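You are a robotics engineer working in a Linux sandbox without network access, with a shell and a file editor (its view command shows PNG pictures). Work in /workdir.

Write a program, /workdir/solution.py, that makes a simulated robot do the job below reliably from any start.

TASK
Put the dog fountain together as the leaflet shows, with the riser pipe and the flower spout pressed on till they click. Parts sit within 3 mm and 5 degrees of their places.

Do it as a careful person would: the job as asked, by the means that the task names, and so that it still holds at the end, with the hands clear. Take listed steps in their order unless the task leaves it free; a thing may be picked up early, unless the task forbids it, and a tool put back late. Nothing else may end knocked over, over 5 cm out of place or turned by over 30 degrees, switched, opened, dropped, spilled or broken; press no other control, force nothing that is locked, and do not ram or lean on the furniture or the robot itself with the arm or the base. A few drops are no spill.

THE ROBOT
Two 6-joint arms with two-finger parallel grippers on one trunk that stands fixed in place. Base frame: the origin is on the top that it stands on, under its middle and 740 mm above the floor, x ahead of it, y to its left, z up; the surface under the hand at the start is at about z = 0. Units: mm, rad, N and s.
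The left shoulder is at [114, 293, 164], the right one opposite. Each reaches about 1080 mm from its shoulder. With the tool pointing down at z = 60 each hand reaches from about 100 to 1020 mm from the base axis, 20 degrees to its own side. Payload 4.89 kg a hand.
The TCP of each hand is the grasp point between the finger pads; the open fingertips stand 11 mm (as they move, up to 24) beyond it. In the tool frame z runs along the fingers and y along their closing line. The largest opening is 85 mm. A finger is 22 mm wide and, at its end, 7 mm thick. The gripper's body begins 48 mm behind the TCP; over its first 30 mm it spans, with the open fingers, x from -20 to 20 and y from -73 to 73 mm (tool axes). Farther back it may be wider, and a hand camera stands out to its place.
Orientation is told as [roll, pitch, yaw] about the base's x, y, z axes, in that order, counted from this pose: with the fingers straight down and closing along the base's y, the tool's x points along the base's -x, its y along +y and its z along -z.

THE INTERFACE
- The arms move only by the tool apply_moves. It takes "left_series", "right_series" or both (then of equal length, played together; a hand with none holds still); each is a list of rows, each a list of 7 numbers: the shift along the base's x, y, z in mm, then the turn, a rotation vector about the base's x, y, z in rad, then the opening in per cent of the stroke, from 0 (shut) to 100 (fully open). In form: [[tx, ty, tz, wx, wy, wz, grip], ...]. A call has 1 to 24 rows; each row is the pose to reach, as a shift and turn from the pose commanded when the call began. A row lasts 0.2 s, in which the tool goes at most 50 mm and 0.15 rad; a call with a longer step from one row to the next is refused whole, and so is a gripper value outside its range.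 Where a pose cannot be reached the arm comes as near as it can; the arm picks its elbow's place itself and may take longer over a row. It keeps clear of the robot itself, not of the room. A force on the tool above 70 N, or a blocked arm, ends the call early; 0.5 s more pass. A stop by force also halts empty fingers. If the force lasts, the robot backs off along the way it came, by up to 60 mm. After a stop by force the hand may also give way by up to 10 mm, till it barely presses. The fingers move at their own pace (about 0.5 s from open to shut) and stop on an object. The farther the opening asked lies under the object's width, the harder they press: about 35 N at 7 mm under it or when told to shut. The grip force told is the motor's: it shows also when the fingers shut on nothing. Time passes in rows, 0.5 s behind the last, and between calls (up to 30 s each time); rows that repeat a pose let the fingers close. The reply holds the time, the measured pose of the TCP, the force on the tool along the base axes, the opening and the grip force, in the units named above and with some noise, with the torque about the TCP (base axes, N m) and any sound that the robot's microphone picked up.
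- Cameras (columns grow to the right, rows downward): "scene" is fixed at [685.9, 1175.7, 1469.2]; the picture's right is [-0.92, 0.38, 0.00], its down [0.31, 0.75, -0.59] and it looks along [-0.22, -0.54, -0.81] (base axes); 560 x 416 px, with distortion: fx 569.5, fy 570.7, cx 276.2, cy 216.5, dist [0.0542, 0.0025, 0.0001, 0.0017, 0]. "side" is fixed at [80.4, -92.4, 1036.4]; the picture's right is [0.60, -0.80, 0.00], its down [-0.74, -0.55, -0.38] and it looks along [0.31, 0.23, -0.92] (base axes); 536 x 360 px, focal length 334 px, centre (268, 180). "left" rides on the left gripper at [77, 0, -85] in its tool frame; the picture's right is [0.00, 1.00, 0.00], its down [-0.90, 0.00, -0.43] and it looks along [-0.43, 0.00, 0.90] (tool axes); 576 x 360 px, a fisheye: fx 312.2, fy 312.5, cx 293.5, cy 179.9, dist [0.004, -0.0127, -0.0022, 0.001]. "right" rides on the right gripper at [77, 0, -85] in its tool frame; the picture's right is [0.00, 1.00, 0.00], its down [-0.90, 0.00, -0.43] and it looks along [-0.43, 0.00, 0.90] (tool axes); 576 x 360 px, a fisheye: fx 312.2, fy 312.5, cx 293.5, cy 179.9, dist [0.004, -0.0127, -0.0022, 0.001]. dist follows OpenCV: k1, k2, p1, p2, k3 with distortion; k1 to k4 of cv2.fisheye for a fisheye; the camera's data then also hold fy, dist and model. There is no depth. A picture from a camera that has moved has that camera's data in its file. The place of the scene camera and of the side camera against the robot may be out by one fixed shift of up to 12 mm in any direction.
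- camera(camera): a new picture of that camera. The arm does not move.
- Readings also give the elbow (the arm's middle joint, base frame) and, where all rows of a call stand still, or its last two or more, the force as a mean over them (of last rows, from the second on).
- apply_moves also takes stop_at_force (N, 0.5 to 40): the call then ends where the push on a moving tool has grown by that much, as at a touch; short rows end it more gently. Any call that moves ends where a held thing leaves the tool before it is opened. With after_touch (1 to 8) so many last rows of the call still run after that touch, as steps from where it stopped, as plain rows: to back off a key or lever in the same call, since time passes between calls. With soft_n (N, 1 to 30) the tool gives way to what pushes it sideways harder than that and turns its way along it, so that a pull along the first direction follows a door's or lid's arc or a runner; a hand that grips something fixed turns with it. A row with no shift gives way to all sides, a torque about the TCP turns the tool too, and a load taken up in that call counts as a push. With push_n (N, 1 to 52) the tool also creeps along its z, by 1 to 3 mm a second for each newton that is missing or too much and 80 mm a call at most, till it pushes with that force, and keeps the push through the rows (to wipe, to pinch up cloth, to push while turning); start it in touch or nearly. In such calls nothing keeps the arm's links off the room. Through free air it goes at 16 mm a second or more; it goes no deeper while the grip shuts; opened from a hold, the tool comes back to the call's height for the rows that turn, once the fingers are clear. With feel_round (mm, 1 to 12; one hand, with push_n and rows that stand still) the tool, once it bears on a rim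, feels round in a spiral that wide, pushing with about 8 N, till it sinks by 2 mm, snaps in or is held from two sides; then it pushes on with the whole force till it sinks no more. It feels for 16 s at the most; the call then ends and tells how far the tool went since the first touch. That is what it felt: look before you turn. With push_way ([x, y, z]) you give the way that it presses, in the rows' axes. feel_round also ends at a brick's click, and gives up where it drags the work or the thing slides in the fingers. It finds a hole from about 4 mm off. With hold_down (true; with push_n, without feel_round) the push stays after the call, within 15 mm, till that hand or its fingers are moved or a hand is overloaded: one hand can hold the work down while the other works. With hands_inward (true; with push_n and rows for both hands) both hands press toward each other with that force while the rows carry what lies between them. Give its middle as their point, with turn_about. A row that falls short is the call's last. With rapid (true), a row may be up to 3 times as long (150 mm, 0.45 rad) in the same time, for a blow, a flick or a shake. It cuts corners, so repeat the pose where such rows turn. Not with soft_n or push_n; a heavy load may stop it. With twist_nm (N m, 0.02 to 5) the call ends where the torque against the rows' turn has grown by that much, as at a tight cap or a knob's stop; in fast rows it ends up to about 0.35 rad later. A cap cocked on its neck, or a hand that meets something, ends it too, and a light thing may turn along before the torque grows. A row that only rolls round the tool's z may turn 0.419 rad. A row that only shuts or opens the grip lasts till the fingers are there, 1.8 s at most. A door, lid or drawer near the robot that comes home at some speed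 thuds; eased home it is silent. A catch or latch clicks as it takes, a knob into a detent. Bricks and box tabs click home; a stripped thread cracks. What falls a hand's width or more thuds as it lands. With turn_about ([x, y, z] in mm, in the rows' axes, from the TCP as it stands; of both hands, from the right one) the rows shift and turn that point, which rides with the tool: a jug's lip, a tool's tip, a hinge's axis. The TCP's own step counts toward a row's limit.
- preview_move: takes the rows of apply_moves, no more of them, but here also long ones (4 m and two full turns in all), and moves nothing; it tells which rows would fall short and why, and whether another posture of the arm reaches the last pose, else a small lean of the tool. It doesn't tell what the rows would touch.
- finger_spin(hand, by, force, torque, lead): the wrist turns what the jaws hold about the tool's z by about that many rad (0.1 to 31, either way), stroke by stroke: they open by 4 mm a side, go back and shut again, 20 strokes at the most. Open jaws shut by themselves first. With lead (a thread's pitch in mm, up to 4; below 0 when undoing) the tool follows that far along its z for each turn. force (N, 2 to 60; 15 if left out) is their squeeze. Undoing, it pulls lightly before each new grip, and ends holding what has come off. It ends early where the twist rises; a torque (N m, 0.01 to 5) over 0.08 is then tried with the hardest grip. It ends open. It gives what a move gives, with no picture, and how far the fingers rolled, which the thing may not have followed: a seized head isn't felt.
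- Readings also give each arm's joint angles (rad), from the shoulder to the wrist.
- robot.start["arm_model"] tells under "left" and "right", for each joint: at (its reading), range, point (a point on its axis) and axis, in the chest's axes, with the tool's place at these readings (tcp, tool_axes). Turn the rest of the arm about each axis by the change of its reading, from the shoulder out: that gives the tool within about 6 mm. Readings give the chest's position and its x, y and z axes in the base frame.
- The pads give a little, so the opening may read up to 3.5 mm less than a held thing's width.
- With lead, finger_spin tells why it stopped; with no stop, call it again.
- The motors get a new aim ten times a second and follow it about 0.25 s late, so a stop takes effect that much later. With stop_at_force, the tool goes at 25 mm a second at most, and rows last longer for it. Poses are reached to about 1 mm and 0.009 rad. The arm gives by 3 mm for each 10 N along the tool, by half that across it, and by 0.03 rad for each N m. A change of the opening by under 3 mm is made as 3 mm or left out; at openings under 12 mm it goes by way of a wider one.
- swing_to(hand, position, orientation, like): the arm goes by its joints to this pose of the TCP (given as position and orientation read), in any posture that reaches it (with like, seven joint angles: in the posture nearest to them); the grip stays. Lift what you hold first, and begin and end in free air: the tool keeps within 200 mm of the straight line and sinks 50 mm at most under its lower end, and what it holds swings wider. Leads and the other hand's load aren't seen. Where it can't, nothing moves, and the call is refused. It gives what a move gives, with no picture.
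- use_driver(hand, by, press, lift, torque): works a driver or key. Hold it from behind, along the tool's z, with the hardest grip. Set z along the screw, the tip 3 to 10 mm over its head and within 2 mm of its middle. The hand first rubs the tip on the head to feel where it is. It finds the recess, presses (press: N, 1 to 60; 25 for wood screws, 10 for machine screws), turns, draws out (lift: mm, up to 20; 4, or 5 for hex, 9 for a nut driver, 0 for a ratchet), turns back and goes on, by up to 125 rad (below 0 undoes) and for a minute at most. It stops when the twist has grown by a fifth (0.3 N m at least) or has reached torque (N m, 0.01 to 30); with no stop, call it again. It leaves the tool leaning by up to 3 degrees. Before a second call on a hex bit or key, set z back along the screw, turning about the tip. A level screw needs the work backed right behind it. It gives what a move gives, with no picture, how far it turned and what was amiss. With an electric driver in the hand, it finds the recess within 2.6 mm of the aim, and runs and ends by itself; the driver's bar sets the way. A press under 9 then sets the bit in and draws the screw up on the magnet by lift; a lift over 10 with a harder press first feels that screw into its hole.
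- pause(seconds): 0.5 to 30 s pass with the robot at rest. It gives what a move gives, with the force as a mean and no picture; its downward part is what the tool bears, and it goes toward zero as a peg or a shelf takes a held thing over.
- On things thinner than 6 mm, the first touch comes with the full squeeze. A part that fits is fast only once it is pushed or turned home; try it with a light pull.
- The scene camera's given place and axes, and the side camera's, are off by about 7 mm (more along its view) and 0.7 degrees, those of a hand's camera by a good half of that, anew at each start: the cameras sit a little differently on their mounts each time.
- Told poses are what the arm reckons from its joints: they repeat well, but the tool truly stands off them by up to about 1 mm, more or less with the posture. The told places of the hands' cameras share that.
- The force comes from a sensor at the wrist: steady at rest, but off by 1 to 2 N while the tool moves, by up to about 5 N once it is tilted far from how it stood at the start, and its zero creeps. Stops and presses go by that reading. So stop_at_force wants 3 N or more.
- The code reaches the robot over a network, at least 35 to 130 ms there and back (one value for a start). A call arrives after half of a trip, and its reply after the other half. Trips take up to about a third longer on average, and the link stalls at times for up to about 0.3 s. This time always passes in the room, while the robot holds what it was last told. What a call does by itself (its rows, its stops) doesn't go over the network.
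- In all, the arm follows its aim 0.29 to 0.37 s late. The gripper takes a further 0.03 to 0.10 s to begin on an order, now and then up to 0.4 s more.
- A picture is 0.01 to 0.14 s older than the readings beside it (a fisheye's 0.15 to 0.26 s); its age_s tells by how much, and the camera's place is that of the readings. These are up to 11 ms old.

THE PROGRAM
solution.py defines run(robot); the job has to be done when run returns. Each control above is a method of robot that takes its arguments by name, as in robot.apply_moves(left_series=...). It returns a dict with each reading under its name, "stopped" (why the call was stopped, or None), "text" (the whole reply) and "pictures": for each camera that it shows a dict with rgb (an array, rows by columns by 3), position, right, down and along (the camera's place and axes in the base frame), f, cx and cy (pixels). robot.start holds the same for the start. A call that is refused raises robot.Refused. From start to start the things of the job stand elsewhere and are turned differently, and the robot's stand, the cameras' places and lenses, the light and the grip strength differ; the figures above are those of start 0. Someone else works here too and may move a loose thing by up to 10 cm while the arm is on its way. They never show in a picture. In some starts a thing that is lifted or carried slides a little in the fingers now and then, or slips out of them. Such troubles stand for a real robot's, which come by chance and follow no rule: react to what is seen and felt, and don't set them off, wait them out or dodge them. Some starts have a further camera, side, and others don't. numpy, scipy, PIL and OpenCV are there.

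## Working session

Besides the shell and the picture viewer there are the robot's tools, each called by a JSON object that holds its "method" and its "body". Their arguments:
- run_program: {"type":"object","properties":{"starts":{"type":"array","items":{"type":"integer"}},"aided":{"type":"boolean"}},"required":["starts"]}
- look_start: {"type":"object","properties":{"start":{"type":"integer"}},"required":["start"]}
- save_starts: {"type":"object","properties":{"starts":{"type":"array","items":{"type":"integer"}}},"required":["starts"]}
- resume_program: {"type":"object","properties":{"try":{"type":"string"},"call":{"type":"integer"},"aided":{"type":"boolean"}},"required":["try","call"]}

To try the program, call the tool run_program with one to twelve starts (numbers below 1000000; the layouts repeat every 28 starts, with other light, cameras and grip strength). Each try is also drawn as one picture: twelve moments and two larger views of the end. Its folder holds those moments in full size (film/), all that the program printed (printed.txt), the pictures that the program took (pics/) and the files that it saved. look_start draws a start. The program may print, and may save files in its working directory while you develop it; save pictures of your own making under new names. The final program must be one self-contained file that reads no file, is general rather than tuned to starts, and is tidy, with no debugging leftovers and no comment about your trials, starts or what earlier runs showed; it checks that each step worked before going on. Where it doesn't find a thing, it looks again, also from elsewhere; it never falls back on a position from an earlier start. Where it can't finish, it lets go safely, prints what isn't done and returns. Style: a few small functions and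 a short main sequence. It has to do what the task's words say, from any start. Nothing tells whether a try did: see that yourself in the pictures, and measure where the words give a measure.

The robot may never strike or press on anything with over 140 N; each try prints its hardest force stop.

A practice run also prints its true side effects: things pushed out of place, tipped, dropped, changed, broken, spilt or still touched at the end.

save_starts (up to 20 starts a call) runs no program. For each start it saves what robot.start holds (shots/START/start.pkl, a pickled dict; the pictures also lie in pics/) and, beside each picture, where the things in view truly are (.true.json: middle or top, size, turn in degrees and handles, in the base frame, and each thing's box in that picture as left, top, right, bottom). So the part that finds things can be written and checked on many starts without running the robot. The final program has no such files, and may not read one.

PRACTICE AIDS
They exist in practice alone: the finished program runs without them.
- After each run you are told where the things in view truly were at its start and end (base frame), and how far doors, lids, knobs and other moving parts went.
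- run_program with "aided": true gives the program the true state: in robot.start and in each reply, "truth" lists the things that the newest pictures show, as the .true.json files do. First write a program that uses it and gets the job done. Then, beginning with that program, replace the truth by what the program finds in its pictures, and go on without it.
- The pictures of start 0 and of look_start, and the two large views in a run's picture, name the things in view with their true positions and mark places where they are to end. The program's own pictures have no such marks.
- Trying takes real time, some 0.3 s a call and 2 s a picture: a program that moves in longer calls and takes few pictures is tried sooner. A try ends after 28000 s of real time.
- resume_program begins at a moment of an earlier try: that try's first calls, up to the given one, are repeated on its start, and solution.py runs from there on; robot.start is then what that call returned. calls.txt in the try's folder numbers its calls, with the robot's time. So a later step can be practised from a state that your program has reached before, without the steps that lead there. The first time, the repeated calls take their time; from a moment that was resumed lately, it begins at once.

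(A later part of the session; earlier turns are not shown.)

```bash
cd /workdir/dev; cat p4_main.py
```

```text
# ---------------------------------------------------------------- finding

SURE = 0.72                              # the quality of a sighting that can be trusted
BASIN_AREA = (300, 0), (170, 500)        # middle and half extent of the table top that both arms reach
STRIP = (280, 230)                       # half extent of what one picture from a lookout shows well
CALIBRATION = [(0, 0, 175, 0, 0), (0, 30, 175, -1.3, 0), (50, -70, 190, 0, 0.4), (20, 0, 105, 0, 0),
               (0, 70, 175, 0, 0), (0, -30, 175, 1.3, 0)]


class Stuck(Exception):
    """A step that cannot be finished."""


class Bench:
    """The two arms and what is known of the table."""

    def __init__(self, robot):
        self.arms = [Arm(robot, side) for side in ("left", "right")]
        self.fountain = None  # where the basin stands
        self.loose = []       # (part, pose) of the parts last seen on the table
        self.done = []        # the parts that are in place
        self.tour = deque((arm, arm.lookouts()[index]) for index in range(len(LOOKOUTS)) for arm in self.arms)

    def use(self, arm):
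        """Gets the other arm out of this one's way."""
        for other in self.arms:
            if other is not arm:
                other.travel(other.lookouts()[0])
        return arm

    def sightings(self, part, view, centre, reach):
        """Where a view shows the part standing on the table."""
        taken = [(self.fountain.pos, BASIN.radius), *((arm.base, 120) for arm in self.arms),
                 *((pose.pos, known.radius) for known, pose in self.loose if known.radius > 50)]
        return [seen for seen in search(part, view, centre, reach)
                if seen.quality > SURE and all(apart(seen.pose.pos, middle) > radius for middle, radius in taken)]

    def noted(self, part):
        return [index for index, (known, _) in enumerate(self.loose) if known is part]

    def note(self, part, pose):
        """Puts the part first on the list of loose things, instead of whatever was noted at its place."""
        self.loose = [(part, pose), *(entry for entry in self.loose if apart(entry[1].pos, pose.pos) > 30)]

    def survey(self, part, views):
        """Notes the best sightings of a part in the strips of the table that lie right under the views."""
        found = [seen for view in views for seen in self.sightings(part, view, (350, view.tool.pos[1]), STRIP)]
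        for pose, _ in sorted(found, key=lambda seen: -seen.quality):
            missing = STEPS.count(part) - self.done.count(part) - len(self.noted(part))
            if missing and all(apart(pose.pos, known.pos) > 30 for _, known in self.loose):
                self.loose.append((part, pose))

    def last_seen(self, part):
        """Takes the part off the list of loose things, looking over the table for it if need be."""
        for _ in range(len(self.tour)):
            if not self.noted(part):
                arm, stance = self.tour[0]
                self.tour.rotate(-1)
                self.use(arm).travel(stance)
                self.survey(part, [arm.look()])
        if not self.noted(part):
            raise Stuck(f"the {part.name} was not found")
        return self.loose.pop(self.noted(part)[0])[1]


def spot_basin(view):
    """Roughly where a camera that is not yet calibrated sees the basin, or None."""
    found = [seen for z in (-14, -7, 0, 7, 14) for seen in search(BASIN, view, *BASIN_AREA, z) if seen.quality > 0.58]
    return upright(*max(found, key=lambda seen: seen.quality).pose.pos[:2]) if found else None


def calibrate(bench, arm):
    """Finds the basin and, from views all round it, how the arm's camera sits. Returns views of the table."""
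    bench.use(arm).travel(arm.lookouts()[0])
    overviews = [arm.look()]
    for stance in 2 * arm.lookouts()[1:]:
        arm.travel(stance)
        overviews.append(arm.look())
        guess, views = spot_basin(overviews[-1]), []
        if not guess:
            continue
        for offset in CALIBRATION:
            arm.travel(np.add(offset, [*guess.pos[:2], 0, 0, 0]), 0)
            views.append(arm.look())
        mount, basin = fit_mount([overviews[-1], *views], guess)
        if min(quality(BASIN, basin, view) for view in views) > SURE:
            arm.mount, bench.fountain = mount, basin
            for view in overviews:
                view.mount = mount
            return overviews
    raise Stuck("the basin was not found")


# ---------------------------------------------------------------- picking up

HOVER = 65.0   # over the grasp, where the camera looks right at the part
CARRY = 125.0  # height of a carried part's foot: over the basin and the riser in it
BACK = 450.0   # the hand goes farther out, toward the leaflet, only to a part that it has seen from near by


class Dropped(Exception):
    """The part has left the fingers."""


def grasp_stance(part, pose, yaw, lean):
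    """Where the pads meet the part's middle, with their lowest corner at the part's height for the tips."""
    along = hand_rot(yaw, lean)[:, 2]
    contact = pose([0, 0, part.tips + 11 * np.sin(abs(lean)) + 6 * np.cos(lean)])
    return np.array([*(contact - (finger_reach(part.width) - 6) * along), yaw, lean])


def hovering(stance):
    """Over a stance, with the open fingers above the basin's rim."""
    return raised(stance, max(HOVER, BASIN.height + 24 - stance[2]))


def open_for(part):
    return min(OPEN, part.width + (7 if part is PLATE else 14))


class Load:
    """A part that stands at a pose, and how an arm's fingers hold it once they have gripped it there."""

    def __init__(self, arm, part, pose, yaw, lean):
        self.arm, self.part = arm, part
        self.shape = SQUEEZED if part is SLEEVE else part
        self.origin = pose if part.period else upright(*pose.pos, yaw)
        self.grasp = grasp_stance(part, pose, yaw, lean)
        self.held = self.as_gripped = hand_pose(self.grasp).inverse() @ self.origin

    @property
    def pose(self):
        return self.arm.tool @ self.held

    def stance_at(self, place, yaw):
        """The stance with this yaw that holds the part upright with its foot at a place."""
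        lean = np.arctan2(self.held.rot[0, 2], -self.held.rot[2, 2])
        return np.array([*(place - hand_rot(yaw, lean) @ self.held.pos), yaw, lean])

    def stance_for(self, target, handy):
        """The stance, with its yaw near a handy one, that brings the part to a target pose."""
        turn = target.yaw - (hand_pose(self.stance_at(target.pos, handy)) @ self.held).yaw
        return self.stance_at(target.pos, handy + wrap(turn, self.part.period or 1e-6))

    def is_held(self):
        return self.shape.width - 3.5 < self.arm.gap < self.part.width + 3.5

    def grip(self):
        """Shuts the fingers. Tells whether they hold the part."""
        self.arm.set_fingers(self.shape.grip)
        self.held = self.as_gripped = self.arm.tool.inverse() @ self.origin
        return self.is_held()

    def check_grip(self):
        if "left the tool" in str(self.arm.reply["stopped"]) or not self.is_held():
            raise Dropped

    def carry(self, path):
        arrived = self.arm.follow(path)
        self.check_grip()
        if not arrived:
            raise Stuck(f"the way of the {self.part.name} is blocked")

    def look(self):
        """Takes a picture and finds in it how far the part has slid in the fingers."""
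        view = self.arm.look()
        gripped, now, axes = view.tool @ self.as_gripped, self.pose, view.tool.rot @ DOWN
        fits = [fit(self.shape, gripped.nudged([0, aside, slide, 0, 0, 0], axes), view, IN_FINGERS, axes, (3, 2))
                for aside in (0, -1.3, 1.3) for slide in range(-16, 13, 2)]
        best = max(fits, key=lambda seen: seen.quality - 0.008 * abs(seen.pose.pos[2] - now.pos[2]))
        print("      in hand", best.pose.pos - gripped.pos, round(best.quality, 2))
        if best.quality > 0.5:
            self.held = view.tool.inverse() @ best.pose
        view.screens = [(self.pose, [(0.8 * self.part.radius, 0, self.part.height / 2), *self.part.solids])]
        return view

    def let_go(self):
        self.arm.set_fingers(max(self.arm.opening, self.part.width + 7))
        self.arm.follow([hovering(self.arm.aim)])
        self.arm.set_fingers(OPEN)


def clearance(bench, part, grasp):
    """The least level distance between the open fingers and a thing that reaches up to them, and its place."""
    shares = np.mgrid[0:1:3j, 0:1:3j, 0:1:3j].reshape(3, -1).T
    points = hand_pose(grasp)(np.concatenate([low + shares * (high - low) for low, high in finger_boxes(open_for(part), 0)]))
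    gaps = [(apart(point, pose.pos) - thing.radius, pose) for thing, pose in [*bench.loose, (BASIN, bench.fountain)]
            for point in points[points[:, 2] < thing.height + 3]]
    return min(gaps, key=lambda gap: gap[0], default=(np.inf, None))


def best_yaws(bench, arm, part, pose):
    """The three handiest yaws for a grasp that keep the fingers clear of the part's neighbours."""
    def cost(yaw):
        room, _ = clearance(bench, part, grasp_stance(part, pose, yaw, 0))
        return abs(yaw - arm.handy_yaw(pose.pos)) + max(0, 12 - room) / 4

    leeway = [-0.7, -0.35, 0, 0.35, 0.7] if part is PLATE else [0]  # the fingers pass between the pockets
    yaws = np.add.outer(pose.yaw + (part.period or 0.3) * np.arange(-6, 7), leeway).ravel()
    return sorted(yaws[np.abs(yaws) < 2], key=cost)[:3]


def plan_grasp(bench, part):
    """The grasp with the least lean with which the nearer arm, or else the other, reaches part and seat."""
    pose = bench.last_seen(part)
    for arm in sorted(bench.arms, key=lambda arm: apart(arm.base, pose.pos)):
        bench.use(arm)
        for lean, yaw in product((0, 0.12, 0.24, 0.36, 0.48, 0.58), best_yaws(bench, arm, part, pose)):
            plan = Load(arm, part, pose, yaw, lean)
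            if arm.reaches(plan.grasp) and arm.reaches(plan.stance_for(*planned_seat(bench, plan))):
                return plan
    return None


def drag(load, way):
    """Slides a flat part over the table with the fingertips on its top. Returns its new pose."""
    arm, yaw = load.arm, wrap(np.arctan2(way[1], way[0]), np.pi)
    top = np.r_[load.origin([0, 0, load.part.height + finger_reach(14)]), yaw, 0]
    arm.opening = 14
    arm.follow([raised(top, HOVER), raised(top, 12)])
    arm.creep(raised(top, -3), 4)
    arm.follow([arm.aim + np.r_[way, 0, 0]], speed=5, push_n=6)
    arm.follow([raised(arm.aim, HOVER)])
    return Pose(load.origin.rot, load.origin.pos + way)


def close_in(load):
    """Goes down round the part, makes sure that it is still there and grips it. Tells whether it is held."""
    arm = load.arm
    arm.opening = open_for(load.part)
    arm.follow([raised(load.grasp, 45)])
    if arm.creep(load.grasp):
        there = fit(load.part, load.origin, arm.look())
        if there.quality > 0.4 and apart(there.pose.pos, load.origin.pos) < 2.5 and load.grip():
            return True
    load.let_go()
    return False


def look_afresh(bench, plan, stance):
    """The plan set right by a new picture. If the part has moved, that is noted and there is no plan."""
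    part, guess = plan.part, plan.origin
    plan.arm.travel(stance)
    view = plan.arm.look()
    for pose, _ in (bench.sightings(part, view, guess.pos, 15) or bench.sightings(part, view, guess.pos, 120))[:1]:
        turn = wrap(pose.yaw - guess.yaw, part.period or 1e-6)
        if apart(pose.pos, guess.pos) < 12 and abs(turn) < 0.25:
            return Load(plan.arm, part, pose, plan.grasp[3] + turn, plan.grasp[4])
        bench.note(part, pose)
    return None


def pick_up(bench, plan):
    """Goes to the part and grips it. Returns the load, or None if it has to be tried again."""
    if plan.grasp[0] > BACK:
        plan = look_afresh(bench, plan, (BACK - 20, plan.grasp[1], CRUISE, 0, 0))
    load = plan and look_afresh(bench, plan, hovering(plan.grasp))
    if not load:
        return None
    room, neighbour = clearance(bench, load.part, load.grasp)
    if load.part is FILTER and room < 0:
        bench.note(FILTER, drag(load, (10 - room) * unit(load.origin.pos - neighbour.pos)))
    elif close_in(load):
        return load
    else:
        bench.note(load.part, load.origin)
    return None


def put_back(bench, load):
    """Sets the part down where it came from."""
    down = load.stance_for(load.origin, load.grasp[3])
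    load.arm.travel(raised(down, 30), down[2] + CARRY)
    load.arm.creep(raised(down, -3))
    load.let_go()
    bench.note(load.part, load.origin)


# ---------------------------------------------------------------- putting in

def sight_fountain(bench, view):
    """Finds the middle of the fountain afresh. Returns how far it has moved, or None if it is not seen."""
    mark = DISH if DISH in bench.done else RIM
    for reach in (10, 120):
        for seen in search(mark, view, bench.fountain.pos, reach, mark.seat)[:1]:
            if seen.quality > 0.6:
                before, bench.fountain = bench.fountain, upright(*seen.pose.pos[:2])
                return apart(before.pos, bench.fountain.pos)
    return None


def planned_seat(bench, load):
    """Where the part is to go, and a handy yaw for the hand there: the pockets lie to the left and right."""
    if load.part is not FILTER:
        return bench.fountain @ upright(0, 0, load.part.seat, np.pi / 2), load.arm.handy_yaw(bench.fountain.pos)
    yaw = np.pi / 2 if bench.done[-1] is PLATE else -np.pi / 2
    return bench.fountain @ upright(0, 0, FILTER.seat, yaw) @ upright(-POCKET_OFFSET, 0), yaw


def sight_seat(bench, plan, view):
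    """The part's seat as the view shows it, or None."""
    part, (seat, _) = plan.part, planned_seat(bench, plan)
    if part is FILTER:
        plate = best_turn(POCKET, upright(*bench.fountain.pos[:2], PLATE.seat, seat.yaw), view, np.pi, IN_BASIN)
        plate = fit(POCKET, plate.pose, view, windows=(2.5, 2, 2))
        walls = fit(WALLS, plate.pose, view, ALONG_POCKET, plate.pose.rot, (2.5, 2))
        return walls.pose @ upright(-POCKET_OFFSET, 0, FILTER.seat - PLATE.seat) if plate.quality > SURE else None
    mark = AIMED_AT[part]
    for seen in search(mark, view, seat.pos, 5, mark.seat):
        if seen.quality > 0.5 and apart(seen.pose.pos, seat.pos) < 5:
            return upright(*seen.pose.pos[:2], part.seat, seat.yaw)
    return None


def find_seat(bench, plan):
    """Looks at the seat with the hand still empty, and from where it looks at the part, so that errors cancel."""
    arm = plan.arm
    arm.opening = OPEN
    for ahead, higher in ((0, 0), (0, 0), (30, 20), (0, 0), (40, 90), (0, 0), (-15, 20)):
        arm.travel(plan.stance_for(*planned_seat(bench, plan)) + [ahead, 0, HOVER + higher, 0, 0])
        view = arm.look()
        moved = sight_fountain(bench, view)
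        seat = sight_seat(bench, plan, view) if moved is not None and moved < 15 else None
        if seat:
            return seat
    raise Stuck(f"the place for the {plan.part.name} was not found")


def bring_over(bench, load, seat):
    """Carries the part to just over its seat, unless the fountain has moved. Tells whether it is there."""
    arm, part = load.arm, load.part
    _, handy = planned_seat(bench, load)
    aside, inward = 135 if part.radius > 50 else 0, -np.copysign(1, bench.fountain.pos[1])
    load.carry([raised(arm.aim, 88)])
    for further, higher in ((0, 0), (30, 30), (60, 80)):
        over = load.stance_at(bench.fountain([0, inward * (aside + further), CARRY + higher]), handy)
        load.carry(arm.route(over, over[2]))
        moved = sight_fountain(bench, load.look())
        if moved is not None:
            break
    if moved is None or moved > 6:
        return False
    ready = raised(load.stance_for(seat, handy), part.entry - part.seat + 12)
    load.carry([np.r_[ready[:2], arm.aim[2], ready[3:]], ready])
    load.look()
    load.carry([raised(load.stance_for(seat, handy), part.entry - part.seat + 6)])
    return True


def is_down(load):
    """Whether the part has reached its seat. Where the hand is too high for that, the part may have slid in it."""
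    load.check_grip()
    print("   stopped over the seat by", round(load.pose.pos[2] - load.part.seat, 2), load.pose.pos)
    if load.pose.pos[2] - load.part.seat > 3.5 and not load.arm.heard_snap:
        load.look()
    return load.pose.pos[2] - load.part.seat <= 3.5 or load.arm.heard_snap


def lower_in(load, seat):
    """Lowers the part onto its seat and presses it till it clicks, if it is to. Tells whether it is home."""
    arm = load.arm
    arm.heard_snap = False
    for reach in (3, 5):
        arm.creep(raised(load.stance_for(seat, arm.aim[3]), -3.5))
        if is_down(load):
            break
        arm.play([arm.aim] * 2, push_n=9, feel_round=reach, push_way=[0, 0, -1])
        if is_down(load):
            break
        load.carry([raised(load.stance_for(seat, arm.aim[3]), load.pose.pos[2] - load.part.seat + 5)])
    else:
        return False
    for force in (15, 25, 35):
        if load.part.snaps and not arm.heard_snap:
            arm.creep(raised(arm.aim, -12), force)
    return arm.heard_snap or not load.part.snaps


def jiggle(arm, depth):
    """Shakes the sleeve between loose fingers while they sink, so that it slips down over the pump."""
    arm.set_fingers(SLEEVE.width + 1)
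    sideways = np.r_[hand_rot(*arm.aim[3:])[:, 1], 0, 0]
    arm.follow([raised(arm.aim + shift * sideways, -depth * count / 5)
                for count, shift in enumerate((1.5, -1.5, 2.5, -2.5, 0), 1)], speed=1.5)


def slip_on(load, seat):
    """Sets the squeezed sleeve on top of the pump, where it may spring round."""
    load.arm.creep(raised(load.stance_for(seat, load.arm.aim[3]), SLEEVE.height), 4)
    load.check_grip()
    jiggle(load.arm, 14)
    return True


def nudge(load, seat, yaw):
    """Rights a sleeve that hangs cocked on the pump."""
    beside = np.r_[seat([0, 0, 35]), yaw, 0]
    load.arm.opening = SLEEVE.width + 22
    load.arm.follow([raised(beside, 55), raised(beside, 35)])
    load.arm.creep(beside)
    jiggle(load.arm, 5)
    load.let_go()


def is_seated(arm, part, seat):
    """Whether the part is seen lying level on its seat, from where the hand is or from a little way off."""
    for shift in ([0, 0, 0, 0, 0], [25, 0, 25, 0, 0]):
        arm.follow([arm.aim + shift])
        seen = fit(SUNK.get(part, part), seat, arm.look(), ON_SEAT)
        print("   check", seen.pose.pos - seat.pos, round(seen.quality, 2))
        if seen.quality > 0.6 and apart(seen.pose.pos, seat.pos) < 5 and abs(seen.pose.pos[2] - part.seat) < 3:
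            return True
    return False


def take_out(load, seat):
    """Grips a part again that does not lie right on its seat."""
    arm = load.arm
    down = load.stance_for(seat, arm.aim[3])
    arm.opening = open_for(load.part) + 8 * (load.part is SLEEVE)
    arm.follow([raised(down, HOVER), raised(down, 45)])
    arm.creep(down)
    arm.set_fingers(load.shape.grip)
    load.check_grip()


def put_in(bench, load, seat):
    """Sets the part in and lets go. Tells whether it sits there; if it does not, it is in the hand."""
    if not (bring_over(bench, load, seat) and (slip_on if load.part is SLEEVE else lower_in)(load, seat)):
        return False
    load.let_go()
    nudges = [np.pi / 2, 0, np.pi / 4, -np.pi / 4] if load.part is SLEEVE else []
    while not is_seated(load.arm, load.part, seat):
        if load.part.snaps:
            raise Stuck(f"the {load.part.name} has clicked but is not seen in its place")
        if not nudges:
            take_out(load, seat)
            return False
        nudge(load, seat, nudges.pop(0))
    return True


def install(bench, part):
    for _ in range(10):
        plan = plan_grasp(bench, part)
        seat = plan and find_seat(bench, plan)
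        load = plan and pick_up(bench, plan)
        if not load:
            continue
        try:
            if put_in(bench, load, seat):
                bench.done.append(part)
                return
        except Dropped:
            bench.note(part, upright(*load.pose.pos[:2], 0, load.pose.yaw))
            load.let_go()
            load.arm.look()
        finally:
            if load.is_held():
                put_back(bench, load)
    raise Stuck(f"the {part.name} could not be put in")


def run(robot):
    bench = Bench(robot)
    try:
        for arm in bench.arms:
            arm.travel(arm.lookouts()[0], 340)
        views = [view for arm in reversed(bench.arms) for view in calibrate(bench, arm)]
        for part in sorted(set(STEPS), key=lambda part: -part.radius):
            bench.survey(part, views)
        for part in STEPS:
            install(bench, part)
    except Stuck as trouble:
        print(f"Stopped, since {trouble}. Not done:", ", ".join(part.name for part in STEPS[len(bench.done):]))
    bench.use(None)
```

```bash
cd /workdir/dev; cat p1_models.py p3_arm.py
```

```text
"""Puts the dog fountain together in the order of its leaflet.

The parts are found by fitting edge models to the pictures of the hand cameras,
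whose mounts are calibrated on the basin first. Units: mm, rad, N.
"""
from collections import deque, namedtuple
from dataclasses import dataclass, replace
from itertools import product

import cv2
import numpy as np
from scipy.spatial.transform import Rotation

UP = np.array([0.0, 0.0, 1.0])


class Pose(namedtuple("Pose", "rot pos")):
    """A rigid frame: a 3 x 3 rotation and a position."""

    def __call__(self, points):
        return np.asarray(points) @ self.rot.T + self.pos

    def __matmul__(self, other):
        return Pose(self.rot @ other.rot, self(other.pos))

    def inverse(self):
        return Pose(self.rot.T, -self.rot.T @ self.pos)

    def nudged(self, twist, axes=np.eye(3)):
        """Shifted by twist[:3] and turned about its origin by twist[3:], both in the given axes."""
        return Pose(turn_by(axes @ twist[3:]) @ self.rot, self.pos + axes @ twist[:3])

    @property
    def yaw(self):
        return np.arctan2(-self.rot[0, 1], self.rot[1, 1])

    @property
    def tilt(self):
        return np.arccos(np.clip(self.rot[2, 2], -1, 1))


def turn_by(vector):
    return Rotation.from_rotvec(vector).as_matrix()


def upright(x, y, z=0.0, yaw=0.0):
    return Pose(turn_by(yaw * UP), np.array([x, y, z], float))


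def wrap(angle, period):
    return (angle + period / 2) % period - period / 2


def unit(vectors):
    return vectors / (np.linalg.norm(vectors, axis=-1, keepdims=True) + 1e-9)


def apart(a, b):
    """The level distance between two points."""
    return np.hypot(a[0] - b[0], a[1] - b[1])


# ---------------------------------------------------------------- the parts

# A mix of red, green and blue that is higher just inside an edge than just outside it.
LIGHT, DARK = (1, 0, 0), (-1, 0, 0)
PALE, BLACK, GREY = (0, 1, 0), (0, -1, 0), (1, -1, 0)
SKY, NAVY, NOT_NAVY, YELLOW = (-1, 0, 1), (0, -1, 1), (0, 1, -1), (1, 0, -1)


def facing(points, outward, eye, arc):
    """Which points lie on the arc that is 'near' to the eye, 'far' from it, or on either."""
    toward = (unit(eye - points) * outward).sum(1)
    return {"near": toward > 0.03, "far": toward < 0.03, "all": toward < 2}[arc]


def ring(radius, z, colour, arc="all", rounding=0.0):
    """A level circle about the part's axis, or the outline of a round lip on that circle."""
    angles = np.linspace(0, 2 * np.pi, int(np.clip(2.5 * radius, 20, 100)), endpoint=False)
    outward = np.c_[np.cos(angles), np.sin(angles), 0 * angles]
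    points, along = radius * outward + z * UP, np.cross(UP, outward)

    def seen_from(eye):
        keep = facing(points, outward, eye, arc)
        bulge = rounding * unit(np.cross(along, eye - points))
        return (points + bulge)[keep], outward[keep], along[keep], colour
    return seen_from


def flanks(radius, low, high, colour, foot=0.0):
    """The two lines that bound an upright cylinder in a picture, where its foot does not lie behind them."""
    heights = np.arange(low, high, 3.0)

    def seen_from(eye):
        spread = np.arccos(min(1, radius / (np.hypot(*eye[:2]) + 1e-9)))
        angles = np.repeat(np.arctan2(eye[1], eye[0]) + np.array([-spread, spread]), len(heights))
        outward = np.c_[np.cos(angles), np.sin(angles), 0 * angles]
        points = radius * outward + np.tile(heights, 2)[:, None] * UP
        keep = (spread > 1.1) & (points[:, 2] * np.hypot(*eye[:2]) > foot * (eye[2] - points[:, 2]))
        return points[keep], outward[keep], np.tile(UP, (keep.sum(), 1)), colour
    return seen_from


def lines(segments, z, colour, arc="all", spacing=4.0):
    """Level straight edges, each with its inside on its left."""
    points, along = [], []
    for start, end in np.array(segments, float):
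        count = max(1, round(np.linalg.norm(end - start) / spacing))
        for share in (np.arange(count) + 1) / (count + 1):
            points.append([*(start + share * (end - start)), z])
            along.append([*unit(end - start), 0])
    points, along = np.array(points), np.array(along)
    outward = np.cross(along, UP)

    def seen_from(eye):
        keep = facing(points, outward, eye, arc)
        return points[keep], outward[keep], along[keep], colour
    return seen_from


def flattened(edge, share):
    """An edge of a part that is squeezed along its y to a share of its width."""
    scale = np.array([1, share, 1])

    def seen_from(eye):
        points, outward, along, colour = edge(eye / scale)
        return points * scale, unit(outward / scale), unit(along * scale), colour
    return seen_from


def oblong(half_x, half_y, x=0.0, y=0.0):
    corners = [(x + half_x, y - half_y), (x + half_x, y + half_y),
               (x - half_x, y + half_y), (x - half_x, y - half_y)]
    return list(zip(corners, corners[1:] + corners[:1]))


def petals():
    corners = np.array([(13, -5.7, 0), (18.8, -8.1, 0), (26.4, 0, 0), (18.8, 8.1, 0), (13, 5.7, 0)])
    turned = [upright(0, 0, yaw=k * np.pi / 3)(corners)[:, :2] for k in range(6)]
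    return [pair for petal in turned for pair in zip(petal, petal[1:])]


@dataclass(frozen=True, eq=False)
class Part:
    """A part in its own frame, whose origin is the middle of its foot."""
    name: str
    edges: list
    solids: list          # (radius, low z, high z) of cylinders that hide what lies behind them
    radius: float
    height: float
    period: float = 0.0   # the turn after which it looks the same; 0 if it is round
    width: float = 0.0    # between the fingers
    tips: float = 0.0     # height of the fingertips over its foot when it is held
    entry: float = 0.0    # height of its foot where it first meets the fountain
    seat: float = 0.0     # height of its foot in the finished fountain
    grip: float = 0.0     # the opening asked of the fingers
    snaps: bool = False


def slats(x):
    """The dark slots in the floor of a pocket whose middle lies at x."""
    return lines([side for k in range(8) for side in oblong(14.1, 1.45, x, 7.4 * (k - 3.5))], 3.4, DARK, spacing=14)


POCKET_OFFSET = 52.0  # from the middle of the filter plate

RIM = Part("basin", [ring(92.3, 73.8, SKY, rounding=6.1)], [], 98, 78)
BASIN = Part("basin", [*RIM.edges, ring(28, 14.8, PALE, "far"), ring(22, 12.4, BLACK)], [], 98, 78)
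PUMP = Part("pump", [ring(20, 27.5, BLACK, "far"), ring(20, 27.5, GREY, "near"), ring(19.9, 0.5, BLACK, "near")],
            [(19.5, 0, 27)], 20, 42, width=40, tips=10, entry=15, seat=9)
SLEEVE = Part("foam sleeve", [ring(28.2, 21.7, NAVY, "far"), ring(20.3, 21.6, NOT_NAVY, "near"),
                              ring(28, -0.3, NAVY, "near"), flanks(28.1, 3, 20, NAVY)],
              [(28, 0, 22)], 28, 22, width=56, tips=7, entry=51, seat=15)
SQUEEZED = Part("squeezed sleeve", [flattened(edge, 0.69) for edge in SLEEVE.edges], [], 28, 22, width=38, grip=36)
TIP = Part("riser's tip", [ring(3.2, 65.5, DARK), ring(5.6, 65.1, LIGHT, "far")], [], 6, 66, seat=39)
RISER = Part("riser pipe", [*TIP.edges, ring(13.2, 3.5, LIGHT, "far"), ring(12.9, 1.6, LIGHT, "near"),
                            flanks(8.2, 28, 55, LIGHT, foot=13)],
             [(8, 0, 56), (5.6, 56, 65)], 13, 66, width=16, tips=26, entry=51, seat=39, snaps=True)
PLATE = Part("filter plate", [ring(88.1, 7.5, LIGHT, rounding=1.8), ring(8.9, 21.2, DARK),
                              slats(-POCKET_OFFSET), slats(POCKET_OFFSET)],
             [(89, 0, 3), (16, 0, 21)], 89, 22, period=np.pi, width=32, tips=6, entry=105, seat=45)
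POCKET = Part("pocket", [slats(-POCKET_OFFSET)], [], 89, 10, period=2 * np.pi)
WALLS = Part("pocket's walls", [lines(oblong(20.7, 33.7, -POCKET_OFFSET), 10, DARK, "far")], [], 89, 10)
FILTER = Part("carbon filter", [lines(oblong(17.2, 30.25), 16.9, DARK), lines(oblong(19.7, 32.7), 16.3, LIGHT, "far"),
                                lines(oblong(19.8, 33), 0.8, LIGHT, "near")],
              [(19, 0, 16)], 39, 17, period=np.pi, width=66, tips=6, entry=55, seat=48)
DISH = Part("drinking dish", [ring(99.1, 8.9, LIGHT), ring(16.3, 21.6, LIGHT, "far"), ring(8.8, 21.7, DARK)],
            [(98, 0, 2), (16, 0, 22)], 99, 22, width=32, tips=6, entry=105, seat=70)
FLOWER = Part("flower spout", [lines(petals(), 24.4, YELLOW), ring(3.7, 33.3, DARK)],
              [(11, 0, 29)], 25, 33, period=np.pi / 3, width=43, tips=10, entry=105, seat=95, snaps=True)
STEPS = [PUMP, SLEEVE, RISER, PLATE, FILTER, FILTER, DISH, FLOWER]
SUNK = {PUMP: replace(PUMP, edges=PUMP.edges[:2]), FILTER: replace(FILTER, edges=FILTER.edges[:1])}  # only the top shows
AIMED_AT = {PUMP: BASIN, SLEEVE: SUNK[PUMP], RISER: SLEEVE, PLATE: TIP, DISH: TIP, FLOWER: TIP}


# ---------------------------------------------------------------- moving

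DOWN = np.diag([-1.0, 1.0, -1.0])
OPEN = 85.0
FREE_RADIUS = 275.0  # from an arm's base: outside it the upright hand is clear of the arm
CRUISE = 165.0       # height of an empty hand on its way
TOUCH = 6.0          # the force that ends a careful move
LOOKOUTS = [(370, 460), (430, 170), (300, 60), (470, 315), (470, 0), (470, 540)]


def hand_rot(yaw, lean=0.0):
    """Fingers down; a lean about their closing line raises the camera, then a turn about the vertical."""
    return Rotation.from_euler("yz", [lean, yaw]).as_matrix() @ DOWN


def hand_pose(stance):
    return Pose(hand_rot(*stance[3:]), np.array(stance[:3], float))


def raised(stance, by):
    return np.add(stance, [0, 0, by, 0, 0])


class Arm:
    """One arm with its camera. A stance is (x, y, z, yaw, lean) of its TCP."""

    def __init__(self, robot, side):
        self.robot, self.side, self.reply = robot, side, robot.start
        self.base = np.array(robot.start["arm_model"][side]["point"][0][:2])
        self.aim = self.stance  # the stance last commanded
        self.opening = OPEN
        self.bracket = self.tool.inverse() @ camera_pose(robot.start["pictures"][side])
        self.mount = np.zeros(6)  # how far the camera sits off its told place on the tool
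        self.heard_snap = False

    def reading(self, name):
        return np.array(self.reply[f"{self.side}_{name}"], float)

    @property
    def tool(self):
        return Pose(Rotation.from_euler("xyz", self.reading("orientation")).as_matrix() @ DOWN, self.reading("position"))

    @property
    def stance(self):
        tool = self.tool
        return np.array([*tool.pos, tool.yaw, np.arctan2(tool.rot[2, 0], -tool.rot[2, 2])])

    @property
    def gap(self):
        return float(self.reading("finger_gap"))

    def series(self, stances):
        rows = []
        for stance in np.array(stances, float):
            turn = Rotation.from_matrix(hand_rot(*stance[3:]) @ hand_rot(*self.aim[3:]).T).as_rotvec()
            if abs(stance[3] - self.aim[3]) > np.pi:
                turn -= 2 * np.pi * unit(turn)
            rows.append([*(stance[:3] - self.aim[:3]), *turn, 100 * self.opening / OPEN])
        return {f"{self.side}_series": np.array(rows).tolist()}

    def play(self, stances, **options):
        """One call with a row for each stance. Tells whether it ran to its end."""
        self.reply = self.robot.apply_moves(**self.series(stances), **options)
        self.heard_snap |= "snap" in self.reply["text"]
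        if not self.reply["stopped"] and "out of reach" not in self.reply["text"] and "push_n" not in options:
            self.aim = np.array(stances[-1], float)
            self.aim[:3] += 0.25 * (self.tool.pos - self.aim[:3])
            return True
        on_line = np.linspace(self.aim, stances[-1], 1000)
        nearest = on_line[np.linalg.norm(on_line[:, :3] - self.tool.pos, axis=1).argmin()]
        self.aim = nearest if "stop_at_force" in options and np.abs(nearest - self.stance).max() < 2 else self.stance
        return False

    def set_fingers(self, opening):
        self.opening = float(np.clip(opening, 0, OPEN))
        self.play([self.aim] * 3)

    def follow(self, path, speed=42.0, **options):
        """Goes along a list of stances with a soft start and stop. Tells whether it went all the way."""
        path = np.array([self.aim, *path], float)
        steps = np.diff(path, axis=0)
        cost = np.maximum(np.linalg.norm(steps[:, :3], axis=1) / speed, np.linalg.norm(steps[:, 3:], axis=1) / 0.135)
        marks = np.r_[0, np.cumsum(cost + 1e-6)]
        if marks[-1] < 0.02:
            return True
        pace = np.ones(int(np.ceil(marks[-1])) + 1)
        pace[[0, -1]] = 0.5
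        due = np.cumsum(pace) / pace.sum() * marks[-1]
        stances = np.array([np.interp(due, marks, column) for column in path.T]).T
        batches = np.array_split(np.r_[stances, stances[-1:]], np.ceil((len(stances) + 1) / 24))
        return all(self.play(batch, **options) for batch in batches)

    def creep(self, goal, force=TOUCH):
        """Goes slowly straight to a stance. Tells whether it got there without a touch."""
        return self.follow([goal], speed=4.0, stop_at_force=force)

    def route(self, goal, height):
        """Up to a height, across at a safe distance from the arm's base, and down to the goal."""
        ends = np.array([self.aim, goal], float)
        if apart(*ends) < 25 and abs(ends[1, 3] - ends[0, 3]) < 0.3:
            return [ends[1]]
        ends[:, 2] = np.maximum(ends[:, 2], height)
        across = np.linspace(*ends, 9)
        offsets = across[:, :2] - self.base
        across[:, :2] = self.base + unit(offsets) * np.maximum(np.linalg.norm(offsets, axis=1), FREE_RADIUS)[:, None]
        return [*across, ends[1], np.array(goal, float)]

    def handy_yaw(self, place):
        """A yaw that leaves room for the wrist near the arm's own base, and for the camera near the other's."""
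        offset = place[:2] - self.base
        if np.hypot(*offset) < FREE_RADIUS:
            return np.arctan2(offset[1], offset[0])
        return np.copysign(0.5, place[1]) if place[1] * self.base[1] < 0 else 0.0

    def travel(self, goal, height=CRUISE):
        return self.follow(self.route(goal, height))

    def reaches(self, goal, height=CRUISE):
        """Whether the arm gets to a stance, with a little to spare toward its base."""
        spare = np.add(goal, [*8 * unit(self.base - goal[:2]), 0, 0, 0])
        path = [*self.route(goal, height), spare]
        return "fall short" not in self.robot.preview_move(**self.series(path))["text"]

    def look(self):
        picture = self.robot.camera(camera=self.side)["pictures"][self.side]
        return View(picture, self.tool, self.gap, self.bracket, self.mount)

    def lookouts(self):
        """Stances high over the table with the camera looking straight down; the first is out of the way."""
        return [(x, y * np.sign(self.base[1]), 320, 0, 0.45) for x, y in LOOKOUTS]
```

```bash
cd /workdir/dev; cat p2_vision.py p9_dev.py; cat lv.py z.py
```

```text
# ---------------------------------------------------------------- seeing

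Outline = namedtuple("Outline", "points outward along colour")
Matches = namedtuple("Matches", "points pixels normals found")
Sighting = namedtuple("Sighting", "pose quality")

ON_TABLE = np.array([20, 20, 0, 0, 0, 0.3])           # how far a fit may move a pose, along and about each axis
IN_FINGERS = np.array([0, 0.7, 1, 0, 0, 0.012])
IN_BASIN = np.array([1, 1, 0, 0, 0, 0.03])
ALONG_POCKET = np.array([0, 2, 0, 0, 0, 0])
ON_SEAT = np.array([2, 2, 2, 0, 0, 0.05])
MOUNT_PLAY = np.array([6, 6, 6, 0.012, 0.012, 0.012])


def finger_reach(gap):
    """How far the fingertips stand beyond the TCP at this opening."""
    return np.sqrt(57.15 ** 2 - (gap / 2 - 5.2) ** 2) - 32.9


def finger_boxes(gap, margin):
    """The lowest and highest corners of boxes round the pads, fingers and links, in the tool's frame."""
    tip, pad = finger_reach(gap), gap / 2
    boxes = np.array([[(-11, pad, tip - 38), (11, pad + 9, tip)], [(-12, pad, tip - 38), (12, pad + 20, tip - 10)],
                      [(-20, pad + 2, -60), (20, pad + 36, tip - 30)]]) + [[-margin], [margin]]
    return np.concatenate([boxes, np.sort(boxes * (1, -1, 1), axis=1)])


def behind_boxes(points, eye, boxes):
    ends = (boxes[:, :, None] - eye) / (points - eye + 1e-9)
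    first, last = ends.min(1).max(-1), ends.max(1).min(-1)
    return ((first < last) & (first < 1) & (last > 0)).any(0)


def hidden(points, eye, solids):
    """Which points lie behind one of the upright cylinders."""
    rays = eye - points
    result = np.zeros(len(points), bool)
    for radius, low, high in solids:
        ends = (np.array([[low + 0.6], [high - 0.6]]) - points[:, 2]) / (rays[:, 2] + 1e-9)
        first, last = np.maximum(ends.min(0), 0), np.minimum(ends.max(0), 1)
        nearest = -(points * rays)[:, :2].sum(1) / ((rays[:, :2] ** 2).sum(1) + 1e-9)
        closest = points + np.clip(nearest, first, last)[:, None] * rays
        result |= (first < last) & (np.hypot(closest[:, 0], closest[:, 1]) < radius - 0.6)
    return result


def outline(part, eye):
    """The points of the part's edges that an eye sees, all in the part's frame."""
    pieces = [edge(eye) for edge in part.edges]
    columns = [np.concatenate([piece[k] for piece in pieces]) for k in range(3)]
    columns.append(np.concatenate([np.tile(piece[3], (len(piece[0]), 1)) for piece in pieces]))
    shown = ~hidden(columns[0], eye, part.solids)
    return Outline(*(column[shown] for column in columns))


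def sample(image, pixels):
    flat = pixels.reshape(len(pixels), -1, 2).astype(np.float32)
    return cv2.remap(image, flat, None, cv2.INTER_LINEAR).reshape(pixels.shape[:-1] + image.shape[2:])


def camera_pose(picture):
    axes = Rotation.from_matrix(np.array([picture[key] for key in ("right", "down", "along")]).T)
    return Pose(axes.as_matrix(), np.array(picture["position"], float))


class View:
    """A picture from a hand's fisheye camera, with the place of the tool that took it."""

    def __init__(self, picture, tool, gap, bracket, mount):
        self.lens, self.tool, self.gap, self.told, self.mount = picture, tool, gap, tool @ bracket, mount
        self.image = cv2.GaussianBlur(np.asarray(picture["rgb"], np.float32) / 255, (0, 0), 0.8)
        self.screens = []  # (pose, solids) of things that stand in the way

    @property
    def camera(self):
        return self.told.nudged(self.mount, self.told.rot)

    def project(self, points):
        local = self.camera.inverse()(points)
        off_axis = np.hypot(local[..., 0], local[..., 1]) + 1e-9
        angle = np.arctan2(off_axis, local[..., 2])
        scale = angle * np.polyval([*self.lens["dist"][::-1], 1], angle ** 2) / off_axis
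        focal, centre = (self.lens["f"], self.lens["fy"]), (self.lens["cx"], self.lens["cy"])
        return local[..., :2] * scale[..., None] * focal + centre

    def frames(self, pixels):
        return np.all((pixels > 4) & (pixels < np.array(self.image.shape[1::-1]) - 5), axis=-1)

    def shows(self, points):
        """Which points lie in the picture and behind neither the fingers nor a screen."""
        eye, into = self.camera.pos, self.tool.inverse()
        boxes = finger_boxes(self.gap, 0.5 if self.mount.any() else 9)
        result = self.frames(self.project(points)) & ~behind_boxes(into(points), into(eye), boxes)
        for pose, solids in self.screens:
            result &= ~hidden(pose.inverse()(points), pose.inverse()(eye), solids)
        return result

    def edges(self, part, pose):
        """The part's outline with its pixels and their outward normals."""
        seen = outline(part, pose.inverse()(self.camera.pos))
        pixels, ahead, outside = self.project(pose(seen.points + np.stack([0 * seen.along, seen.along, seen.outward]) / 2))
        normals = unit((ahead - pixels)[:, ::-1] * (1, -1))
        normals *= np.where((normals * (outside - pixels)).sum(1) < 0, -1, 1)[:, None]
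        return seen, pixels, normals

    def contrast(self, inner, outer, colour):
        """How much more of an edge's colour there is at the inner pixels, for the light there."""
        a, b = sample(self.image, inner), sample(self.image, outer)
        return ((a - b) * colour[:, None]).sum(-1), (a + b).mean(-1) / 2 + 0.1


def match(part, pose, view, window):
    """Looks for each point of the outline along its normal, up to window pixels away."""
    seen, pixels, normals = view.edges(part, pose)
    shown = view.shows(pose(seen.points))
    if not shown.any():
        return Matches(np.zeros((0, 3)), np.zeros((0, 2)), np.zeros((0, 2)), np.zeros(0, bool))
    pixels, normals = pixels[shown], normals[shown]
    steps = np.arange(-window - 0.5, window + 0.6, 0.5)
    probes = pixels[:, None] + steps[:, None] * normals[:, None]
    step, light = view.contrast(probes - normals[:, None], probes + normals[:, None], seen.colour[shown])
    before, at, after = step[:, :-2], step[:, 1:-1], step[:, 2:]
    strength = at / light[:, 1:-1] * ((at >= before) & (at > after))
    rows = np.arange(len(pixels))
    best = rows, np.argmax(np.tanh(strength / 0.2) * np.exp(-0.5 * (steps[1:-1] / window) ** 2), axis=1)
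    bend = np.minimum(before[best] - 2 * at[best] + after[best], -1e-9)
    offset = steps[1:-1][best[1]] + np.clip(0.25 * (before[best] - after[best]) / bend, -0.5, 0.5)
    return Matches(seen.points[shown], pixels + offset[:, None] * normals, normals, strength[best] > 0.025)


def misses(matches, pose, view):
    """How many pixels each matched point lies off its edge."""
    off = ((view.project(pose(matches.points)) - matches.pixels) * matches.normals).sum(1)
    return off[matches.found]


def solve(residuals, values, play, scale):
    """A few robust Gauss-Newton steps on values that are expected to lie within play of zero."""
    free = np.diag(play)[play > 0]
    for _ in range(3):
        now = residuals(values)
        slopes = np.array([(residuals(values + 1e-4 * step) - now) / 1e-4 for step in free])
        weighted = slopes / (1 + (now / scale) ** 2) / (2 * scale) ** 2
        pull = weighted @ now + (values[play > 0] / play[play > 0])
        values = values - np.linalg.solve(weighted @ slopes.T + np.eye(len(free)), pull) @ free
    return values


def quality(part, pose, view):
    """The share of the visible outline that lies on an edge in the picture."""
    slack = 0.8 + 0.25 * view.lens["f"] / np.linalg.norm(view.camera.pos - pose([0, 0, part.height / 2]))
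    matches = match(part, pose, view, 2)
    return (np.abs(misses(matches, pose, view)) < slack).sum() / max(len(matches.found), 20)


def fit(part, guess, view, play=ON_TABLE, axes=np.eye(3), windows=(6, 4, 2.5, 2)):
    """Moves the guessed pose till the part's outline lies on the edges in the picture."""
    play = play * [1, 1, 1, 1, 1, part.period > 0]
    twist = np.zeros(6)
    for window in windows:
        matches = match(part, guess.nudged(twist, axes), view, window)
        twist = solve(lambda t: misses(matches, guess.nudged(t, axes), view), twist, play, window / 3.5)
    pose = guess.nudged(twist, axes)
    return Sighting(pose, quality(part, pose, view))


def best_turn(part, pose, view, reach, play=ON_TABLE):
    """The best fit among many turns of a pose, since a row of slots also fits when it is one slot off."""
    turns = np.arange(-reach, reach, 0.04)
    fits = [fit(part, upright(*pose.pos, pose.yaw + turn), view, play, windows=(2.5, 2, 2)) for turn in turns]
    return max(fits, key=lambda seen: seen.quality - 0.02 * apart(seen.pose.pos, pose.pos)
               - 0.03 * abs(wrap(seen.pose.yaw - pose.yaw, 2 * np.pi)))


def rough_scores(part, pose, view, shifts):
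    """How well the picture agrees with the part's outline at each of many shifts of a pose."""
    seen, pixels, normals = view.edges(part, pose)
    some = slice(None, None, max(1, len(pixels) // 45))
    probes = pixels[some, None] + view.project(pose.pos + shifts) - view.project(pose.pos)
    across = 1.5 * normals[some, None]
    step, light = view.contrast(probes - across, probes + across, seen.colour[some])
    shown = view.frames(probes) & view.shows(pose(seen.points[some]))[:, None]
    return (np.tanh(step / light / 0.15) * shown).sum(0) / np.maximum(shown.sum(0), 0.7 * len(probes))


def search(part, view, centre, reach, z=0.0):
    """The likeliest places of the upright part within reach of a point, best first."""
    pitch = np.clip((view.camera.pos[2] - z) / 130, 1, 3)
    shifts = np.mgrid[-6:6, -6:6, 0:1].reshape(3, -1).T * pitch
    spans = [np.arange(-np.ceil(half / pitch / 12), half / pitch / 12 + 0.5) for half in np.broadcast_to(reach, 2)]
    tiles = np.stack(np.meshgrid(*spans, [0]), -1).reshape(-1, 3) * 12 * pitch + [centre[0], centre[1], z]
    ranked = []
    for tile in tiles[view.frames(view.project(tiles))]:
        for yaw in np.arange(0, part.period or 0.1, np.pi / 18):
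            scores = rough_scores(part, upright(*tile, yaw), view, shifts)
            ranked.append((scores.max(), *(tile + shifts[scores.argmax()]), yaw))
    guesses = []
    for _, *place in sorted(ranked, reverse=True):
        if len(guesses) < 6 and all(apart(place, other) > 10 for other in guesses):
            guesses.append(place)
    sightings = [fit(part, upright(*place), view, windows=(5, 4, 3, 2)) for place in guesses]
    if part.period:
        sightings = [best_turn(part, seen.pose, view, 0.6) if seen.quality > 0.55 else seen for seen in sightings]
    return sorted(sightings, key=lambda sighting: -sighting.quality)


def fit_mount(views, basin):
    """Finds how the camera truly sits on the hand from several views of the basin."""
    def residuals(values):
        for view in views:
            view.mount = values[:6]
        return np.concatenate([misses(m, basin.nudged(values[6:]), view) for m, view in zip(matches, views)])

    values = np.r_[views[0].mount, np.zeros(6)]
    for window in (24, 14, 8, 4, 2.5, 2):
        matches = [match(BASIN, basin.nudged(values[6:]), view, window) for view in views]
        values = solve(residuals, values, np.r_[MOUNT_PLAY, 20, 20, 0, 0, 0, 0], window / 5)
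        residuals(values)
    return values[:6], basin.nudged(values[6:])


# ================= development hooks
import pickle, sys, time
np.set_printoptions(suppress=True, precision=2, linewidth=220)
LOG = []; TRUTH = [[]]; CALLS = [0]; MOVES = []; CUR = ['']; KNOWN = {}
import builtins, io
TEXT = io.StringIO()
def print(*a):
    builtins.print(*a, file=TEXT)
    if str(a[0]).startswith(('Stopped', 'SUM')): builtins.print(*a)
def _flush():
    open('log.txt', 'w').write(TEXT.getvalue())
    pickle.dump(dict(views=LOG, moves=MOVES), open('log.pkl', 'wb'))
def _tr(name):
    return [(t['centre'], t['yaw'], t['tilt'], t['foot_top_z']) for t in TRUTH[0] if name in t['name']]
_look = Arm.look
def look(self):
    v = _look(self)
    f = sys._getframe(1)
    if f.f_code.co_name == 'look': f = sys._getframe(3)
    pic = dict(v.lens); pic['rgb'] = cv2.imencode('.png', np.asarray(pic['rgb']))[1].tobytes()
    LOG.append(dict(tag=f.f_code.co_name, part=CUR[0], line=f.f_lineno, side=self.side, pic=pic, tool=tuple(v.tool), gap=self.gap, mount=self.mount.copy(), bracket=tuple(self.bracket), truth=TRUTH[0], call=CALLS[0], items=[]))
    v.index = len(LOG) - 1
    print(f' [{CALLS[0]}] look {v.index} {f.f_code.co_name} {self.side} t={self.reply["clock"]} at', self.stance, 'gap', self.gap, _tr(CUR[0]) if CUR[0] else '')
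    for t in TRUTH[0]:
        if 'filter' in t['name'] and 'carbon' in t['name'] or 'pot' in t['name']: continue
        old = KNOWN.get(t['name'])
        if old is not None and np.linalg.norm(np.subtract(old, t['centre'])) > 2.5 and not (CUR[0] and CUR[0] in t['name']): print('   !! MOVED', t['name'], old, t['centre'], t['tilt'])
        KNOWN[t['name']] = t['centre']
    return v
Arm.look = look
_fit = fit
def fit(part, guess, view, *a, **k):
    s = _fit(part, guess, view, *a, **k)
    f = sys._getframe(1)
    if f.f_code.co_name not in ('search', '<listcomp>', 'look', 'best_turn'):
        h = view.tool.inverse() @ s.pose
        print('      fit', part.name, s.pose.pos, 'yaw %.3f tilt %.3f q %.2f' % (s.pose.yaw, s.pose.tilt, s.quality), 'in hand', h.pos, '%.3f' % np.arctan2(h.rot[0, 2], -h.rot[2, 2]))
        LOG[view.index]['items'].append((part.name, tuple(s.pose), s.quality))
    return s
_search = search
def search(part, view, centre, reach, *a, **k):
    t = time.time(); r = _search(part, view, centre, reach, *a, **k)
    print('      search', view.index, part.name, [(s.pose.pos[:2].round(1).tolist(), round(float(s.pose.yaw), 3), round(float(s.quality), 2)) for s in r[:3] if s.quality > 0.4 or s is r[0]], '%.1fs' % (time.time() - t))
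    if r: LOG[view.index]['items'].append((part.name, tuple(r[0].pose), r[0].quality))
    return r
search.__name__ = 'search'
_fit_mount = fit_mount
def fit_mount(views, basin):
    m, b = _fit_mount(views, basin)
    print('   mount', m * [1, 1, 1, 1e3, 1e3, 1e3], b.pos, [round(float(quality(BASIN, b, v)), 2) for v in views], _tr('basin'))
    for v in views: LOG[v.index]['mount'] = m
    return m, b
_play = Arm.play
def play(self, stances, **o):
    old = self.aim.copy(); ok = _play(self, stances, **o)
    MOVES.append(dict(side=self.side, frm=old, aim=self.aim.copy(), stance=self.stance, opt=o, ok=ok, part=CUR[0], force=self.reading('ft_force'), gap=self.gap, call=CALLS[0]))
    extra = [l for l in self.reply['text'].split('\n') if not l.startswith(('left_', 'right_', 'chest', 'clock')) and 'joints allow' not in l]
    extra = [l.replace('the force on the tool changed by as much as was asked', 'touch').replace("; the commanded pose now lies on the row's line, as far along as the tool got", '') for l in extra]
    if extra: print(f' [{CALLS[0]}] move t={self.reply["clock"]}', o, 'at', self.stance, 'gap', self.gap, 'F', self.reading('ft_force'), extra)
    return ok
Arm.play = play
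_llook = Load.look
def llook(self):
    try:
        return _llook(self)
    finally:
        LOG[-1]['items'].append((self.shape.name, tuple(self.pose), 1.0))
Load.look = llook
_install = install
def install(bench, part):
    CUR[0] = part.name; print('=====', part.name)
    return _install(bench, part)
def _wrap(name):
    f = globals()[name]
    def g(*a, **k):
        try:
            r = f(*a, **k)
        except Exception as e:
            print('   ##', name, 'raised', repr(e)); raise
        if not r and name not in ('put_back', 'take_out', 'nudge', 'drag'): print('   ##', name, 'failed')
        if name in ('put_back', 'take_out', 'nudge', 'drag'): print('   ##', name)
        return r
    globals()[name] = g
for _n in ('plan_grasp', 'pick_up', 'bring_over', 'lower_in', 'is_seated', 'put_back', 'take_out', 'sight_seat', 'nudge', 'drag'): _wrap(_n)
_run = run
def run(robot):
    for name in ('camera', 'apply_moves', 'preview_move', 'pause', 'swing_to'):
        def wrapped(_f=getattr(robot, name), _n=name, **k):
            CALLS[0] += 1
            r = _f(**k)
            if _n == 'camera': TRUTH[0] = r.get('truth', [])
            return r
        setattr(robot, name, wrapped)
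    try:
        _run(robot)
    finally:
        _flush()
"""load logs; usage: lv.py run idx..."""
from tv import *
import sys,glob
PARTS={p.name:p for p in (WALLS,POCKET,TIP,SQUEEZED,BASIN,PUMP,SLEEVE,RISER,PLATE,FILTER,DISH,FLOWER)}
def loadlog(run):
    run=str(run).split('.'); d=glob.glob(f'/workdir/runs/{int(run[0]):03d}_start'+(run[1] if len(run)>1 else '*'))[0]; L=pickle.load(open(d+'/log.pkl','rb'))
    for e in L['views']: e['run']=d
    return L
def V(e):
    pic=dict(e['pic']); pic['rgb']=cv2.imdecode(np.frombuffer(pic['rgb'],np.uint8),1)
    tool=Pose(*e['tool']); return View(pic,tool,e['gap'],Pose(*e['bracket']) if 'bracket' in e else tool.inverse()@camera_pose(pic),e['mount'])
def label(im,t):
    cv2.putText(im,t,(4,16),0,.5,(255,255,0),1,cv2.LINE_AA); return im
if __name__=='__main__':
    L=loadlog(sys.argv[1])['views']; ims=[]
    for i in sys.argv[2:]:
        e=L[int(i)]; ims.append(label(draw(V(e),[(PARTS[n],Pose(*p)) for n,p,q in e['items'] if q>0.4][-8:]),f"{i} {e['tag']} {e['part']}"))
    geo.mont(ims,min(3,len(ims)),'/tmp/a.png')
from lv import *
# z.py run:idx:half ...
ims=[]
for a in sys.argv[1:]:
    r,i,h=a.split(':'); e=loadlog(r)['views'][int(i)]; v=V(e); n,p,q=e['items'][-1]; p=Pose(*p); h=int(h)
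    ims.append(label(draw(v,[(PARTS[n],p)],220/h,(p([0,0,PARTS[n].height/2]),h),0.55),f'{r}:{i} {q:.2f}'))
geo.mont(ims,4,'/tmp/a.png')
```

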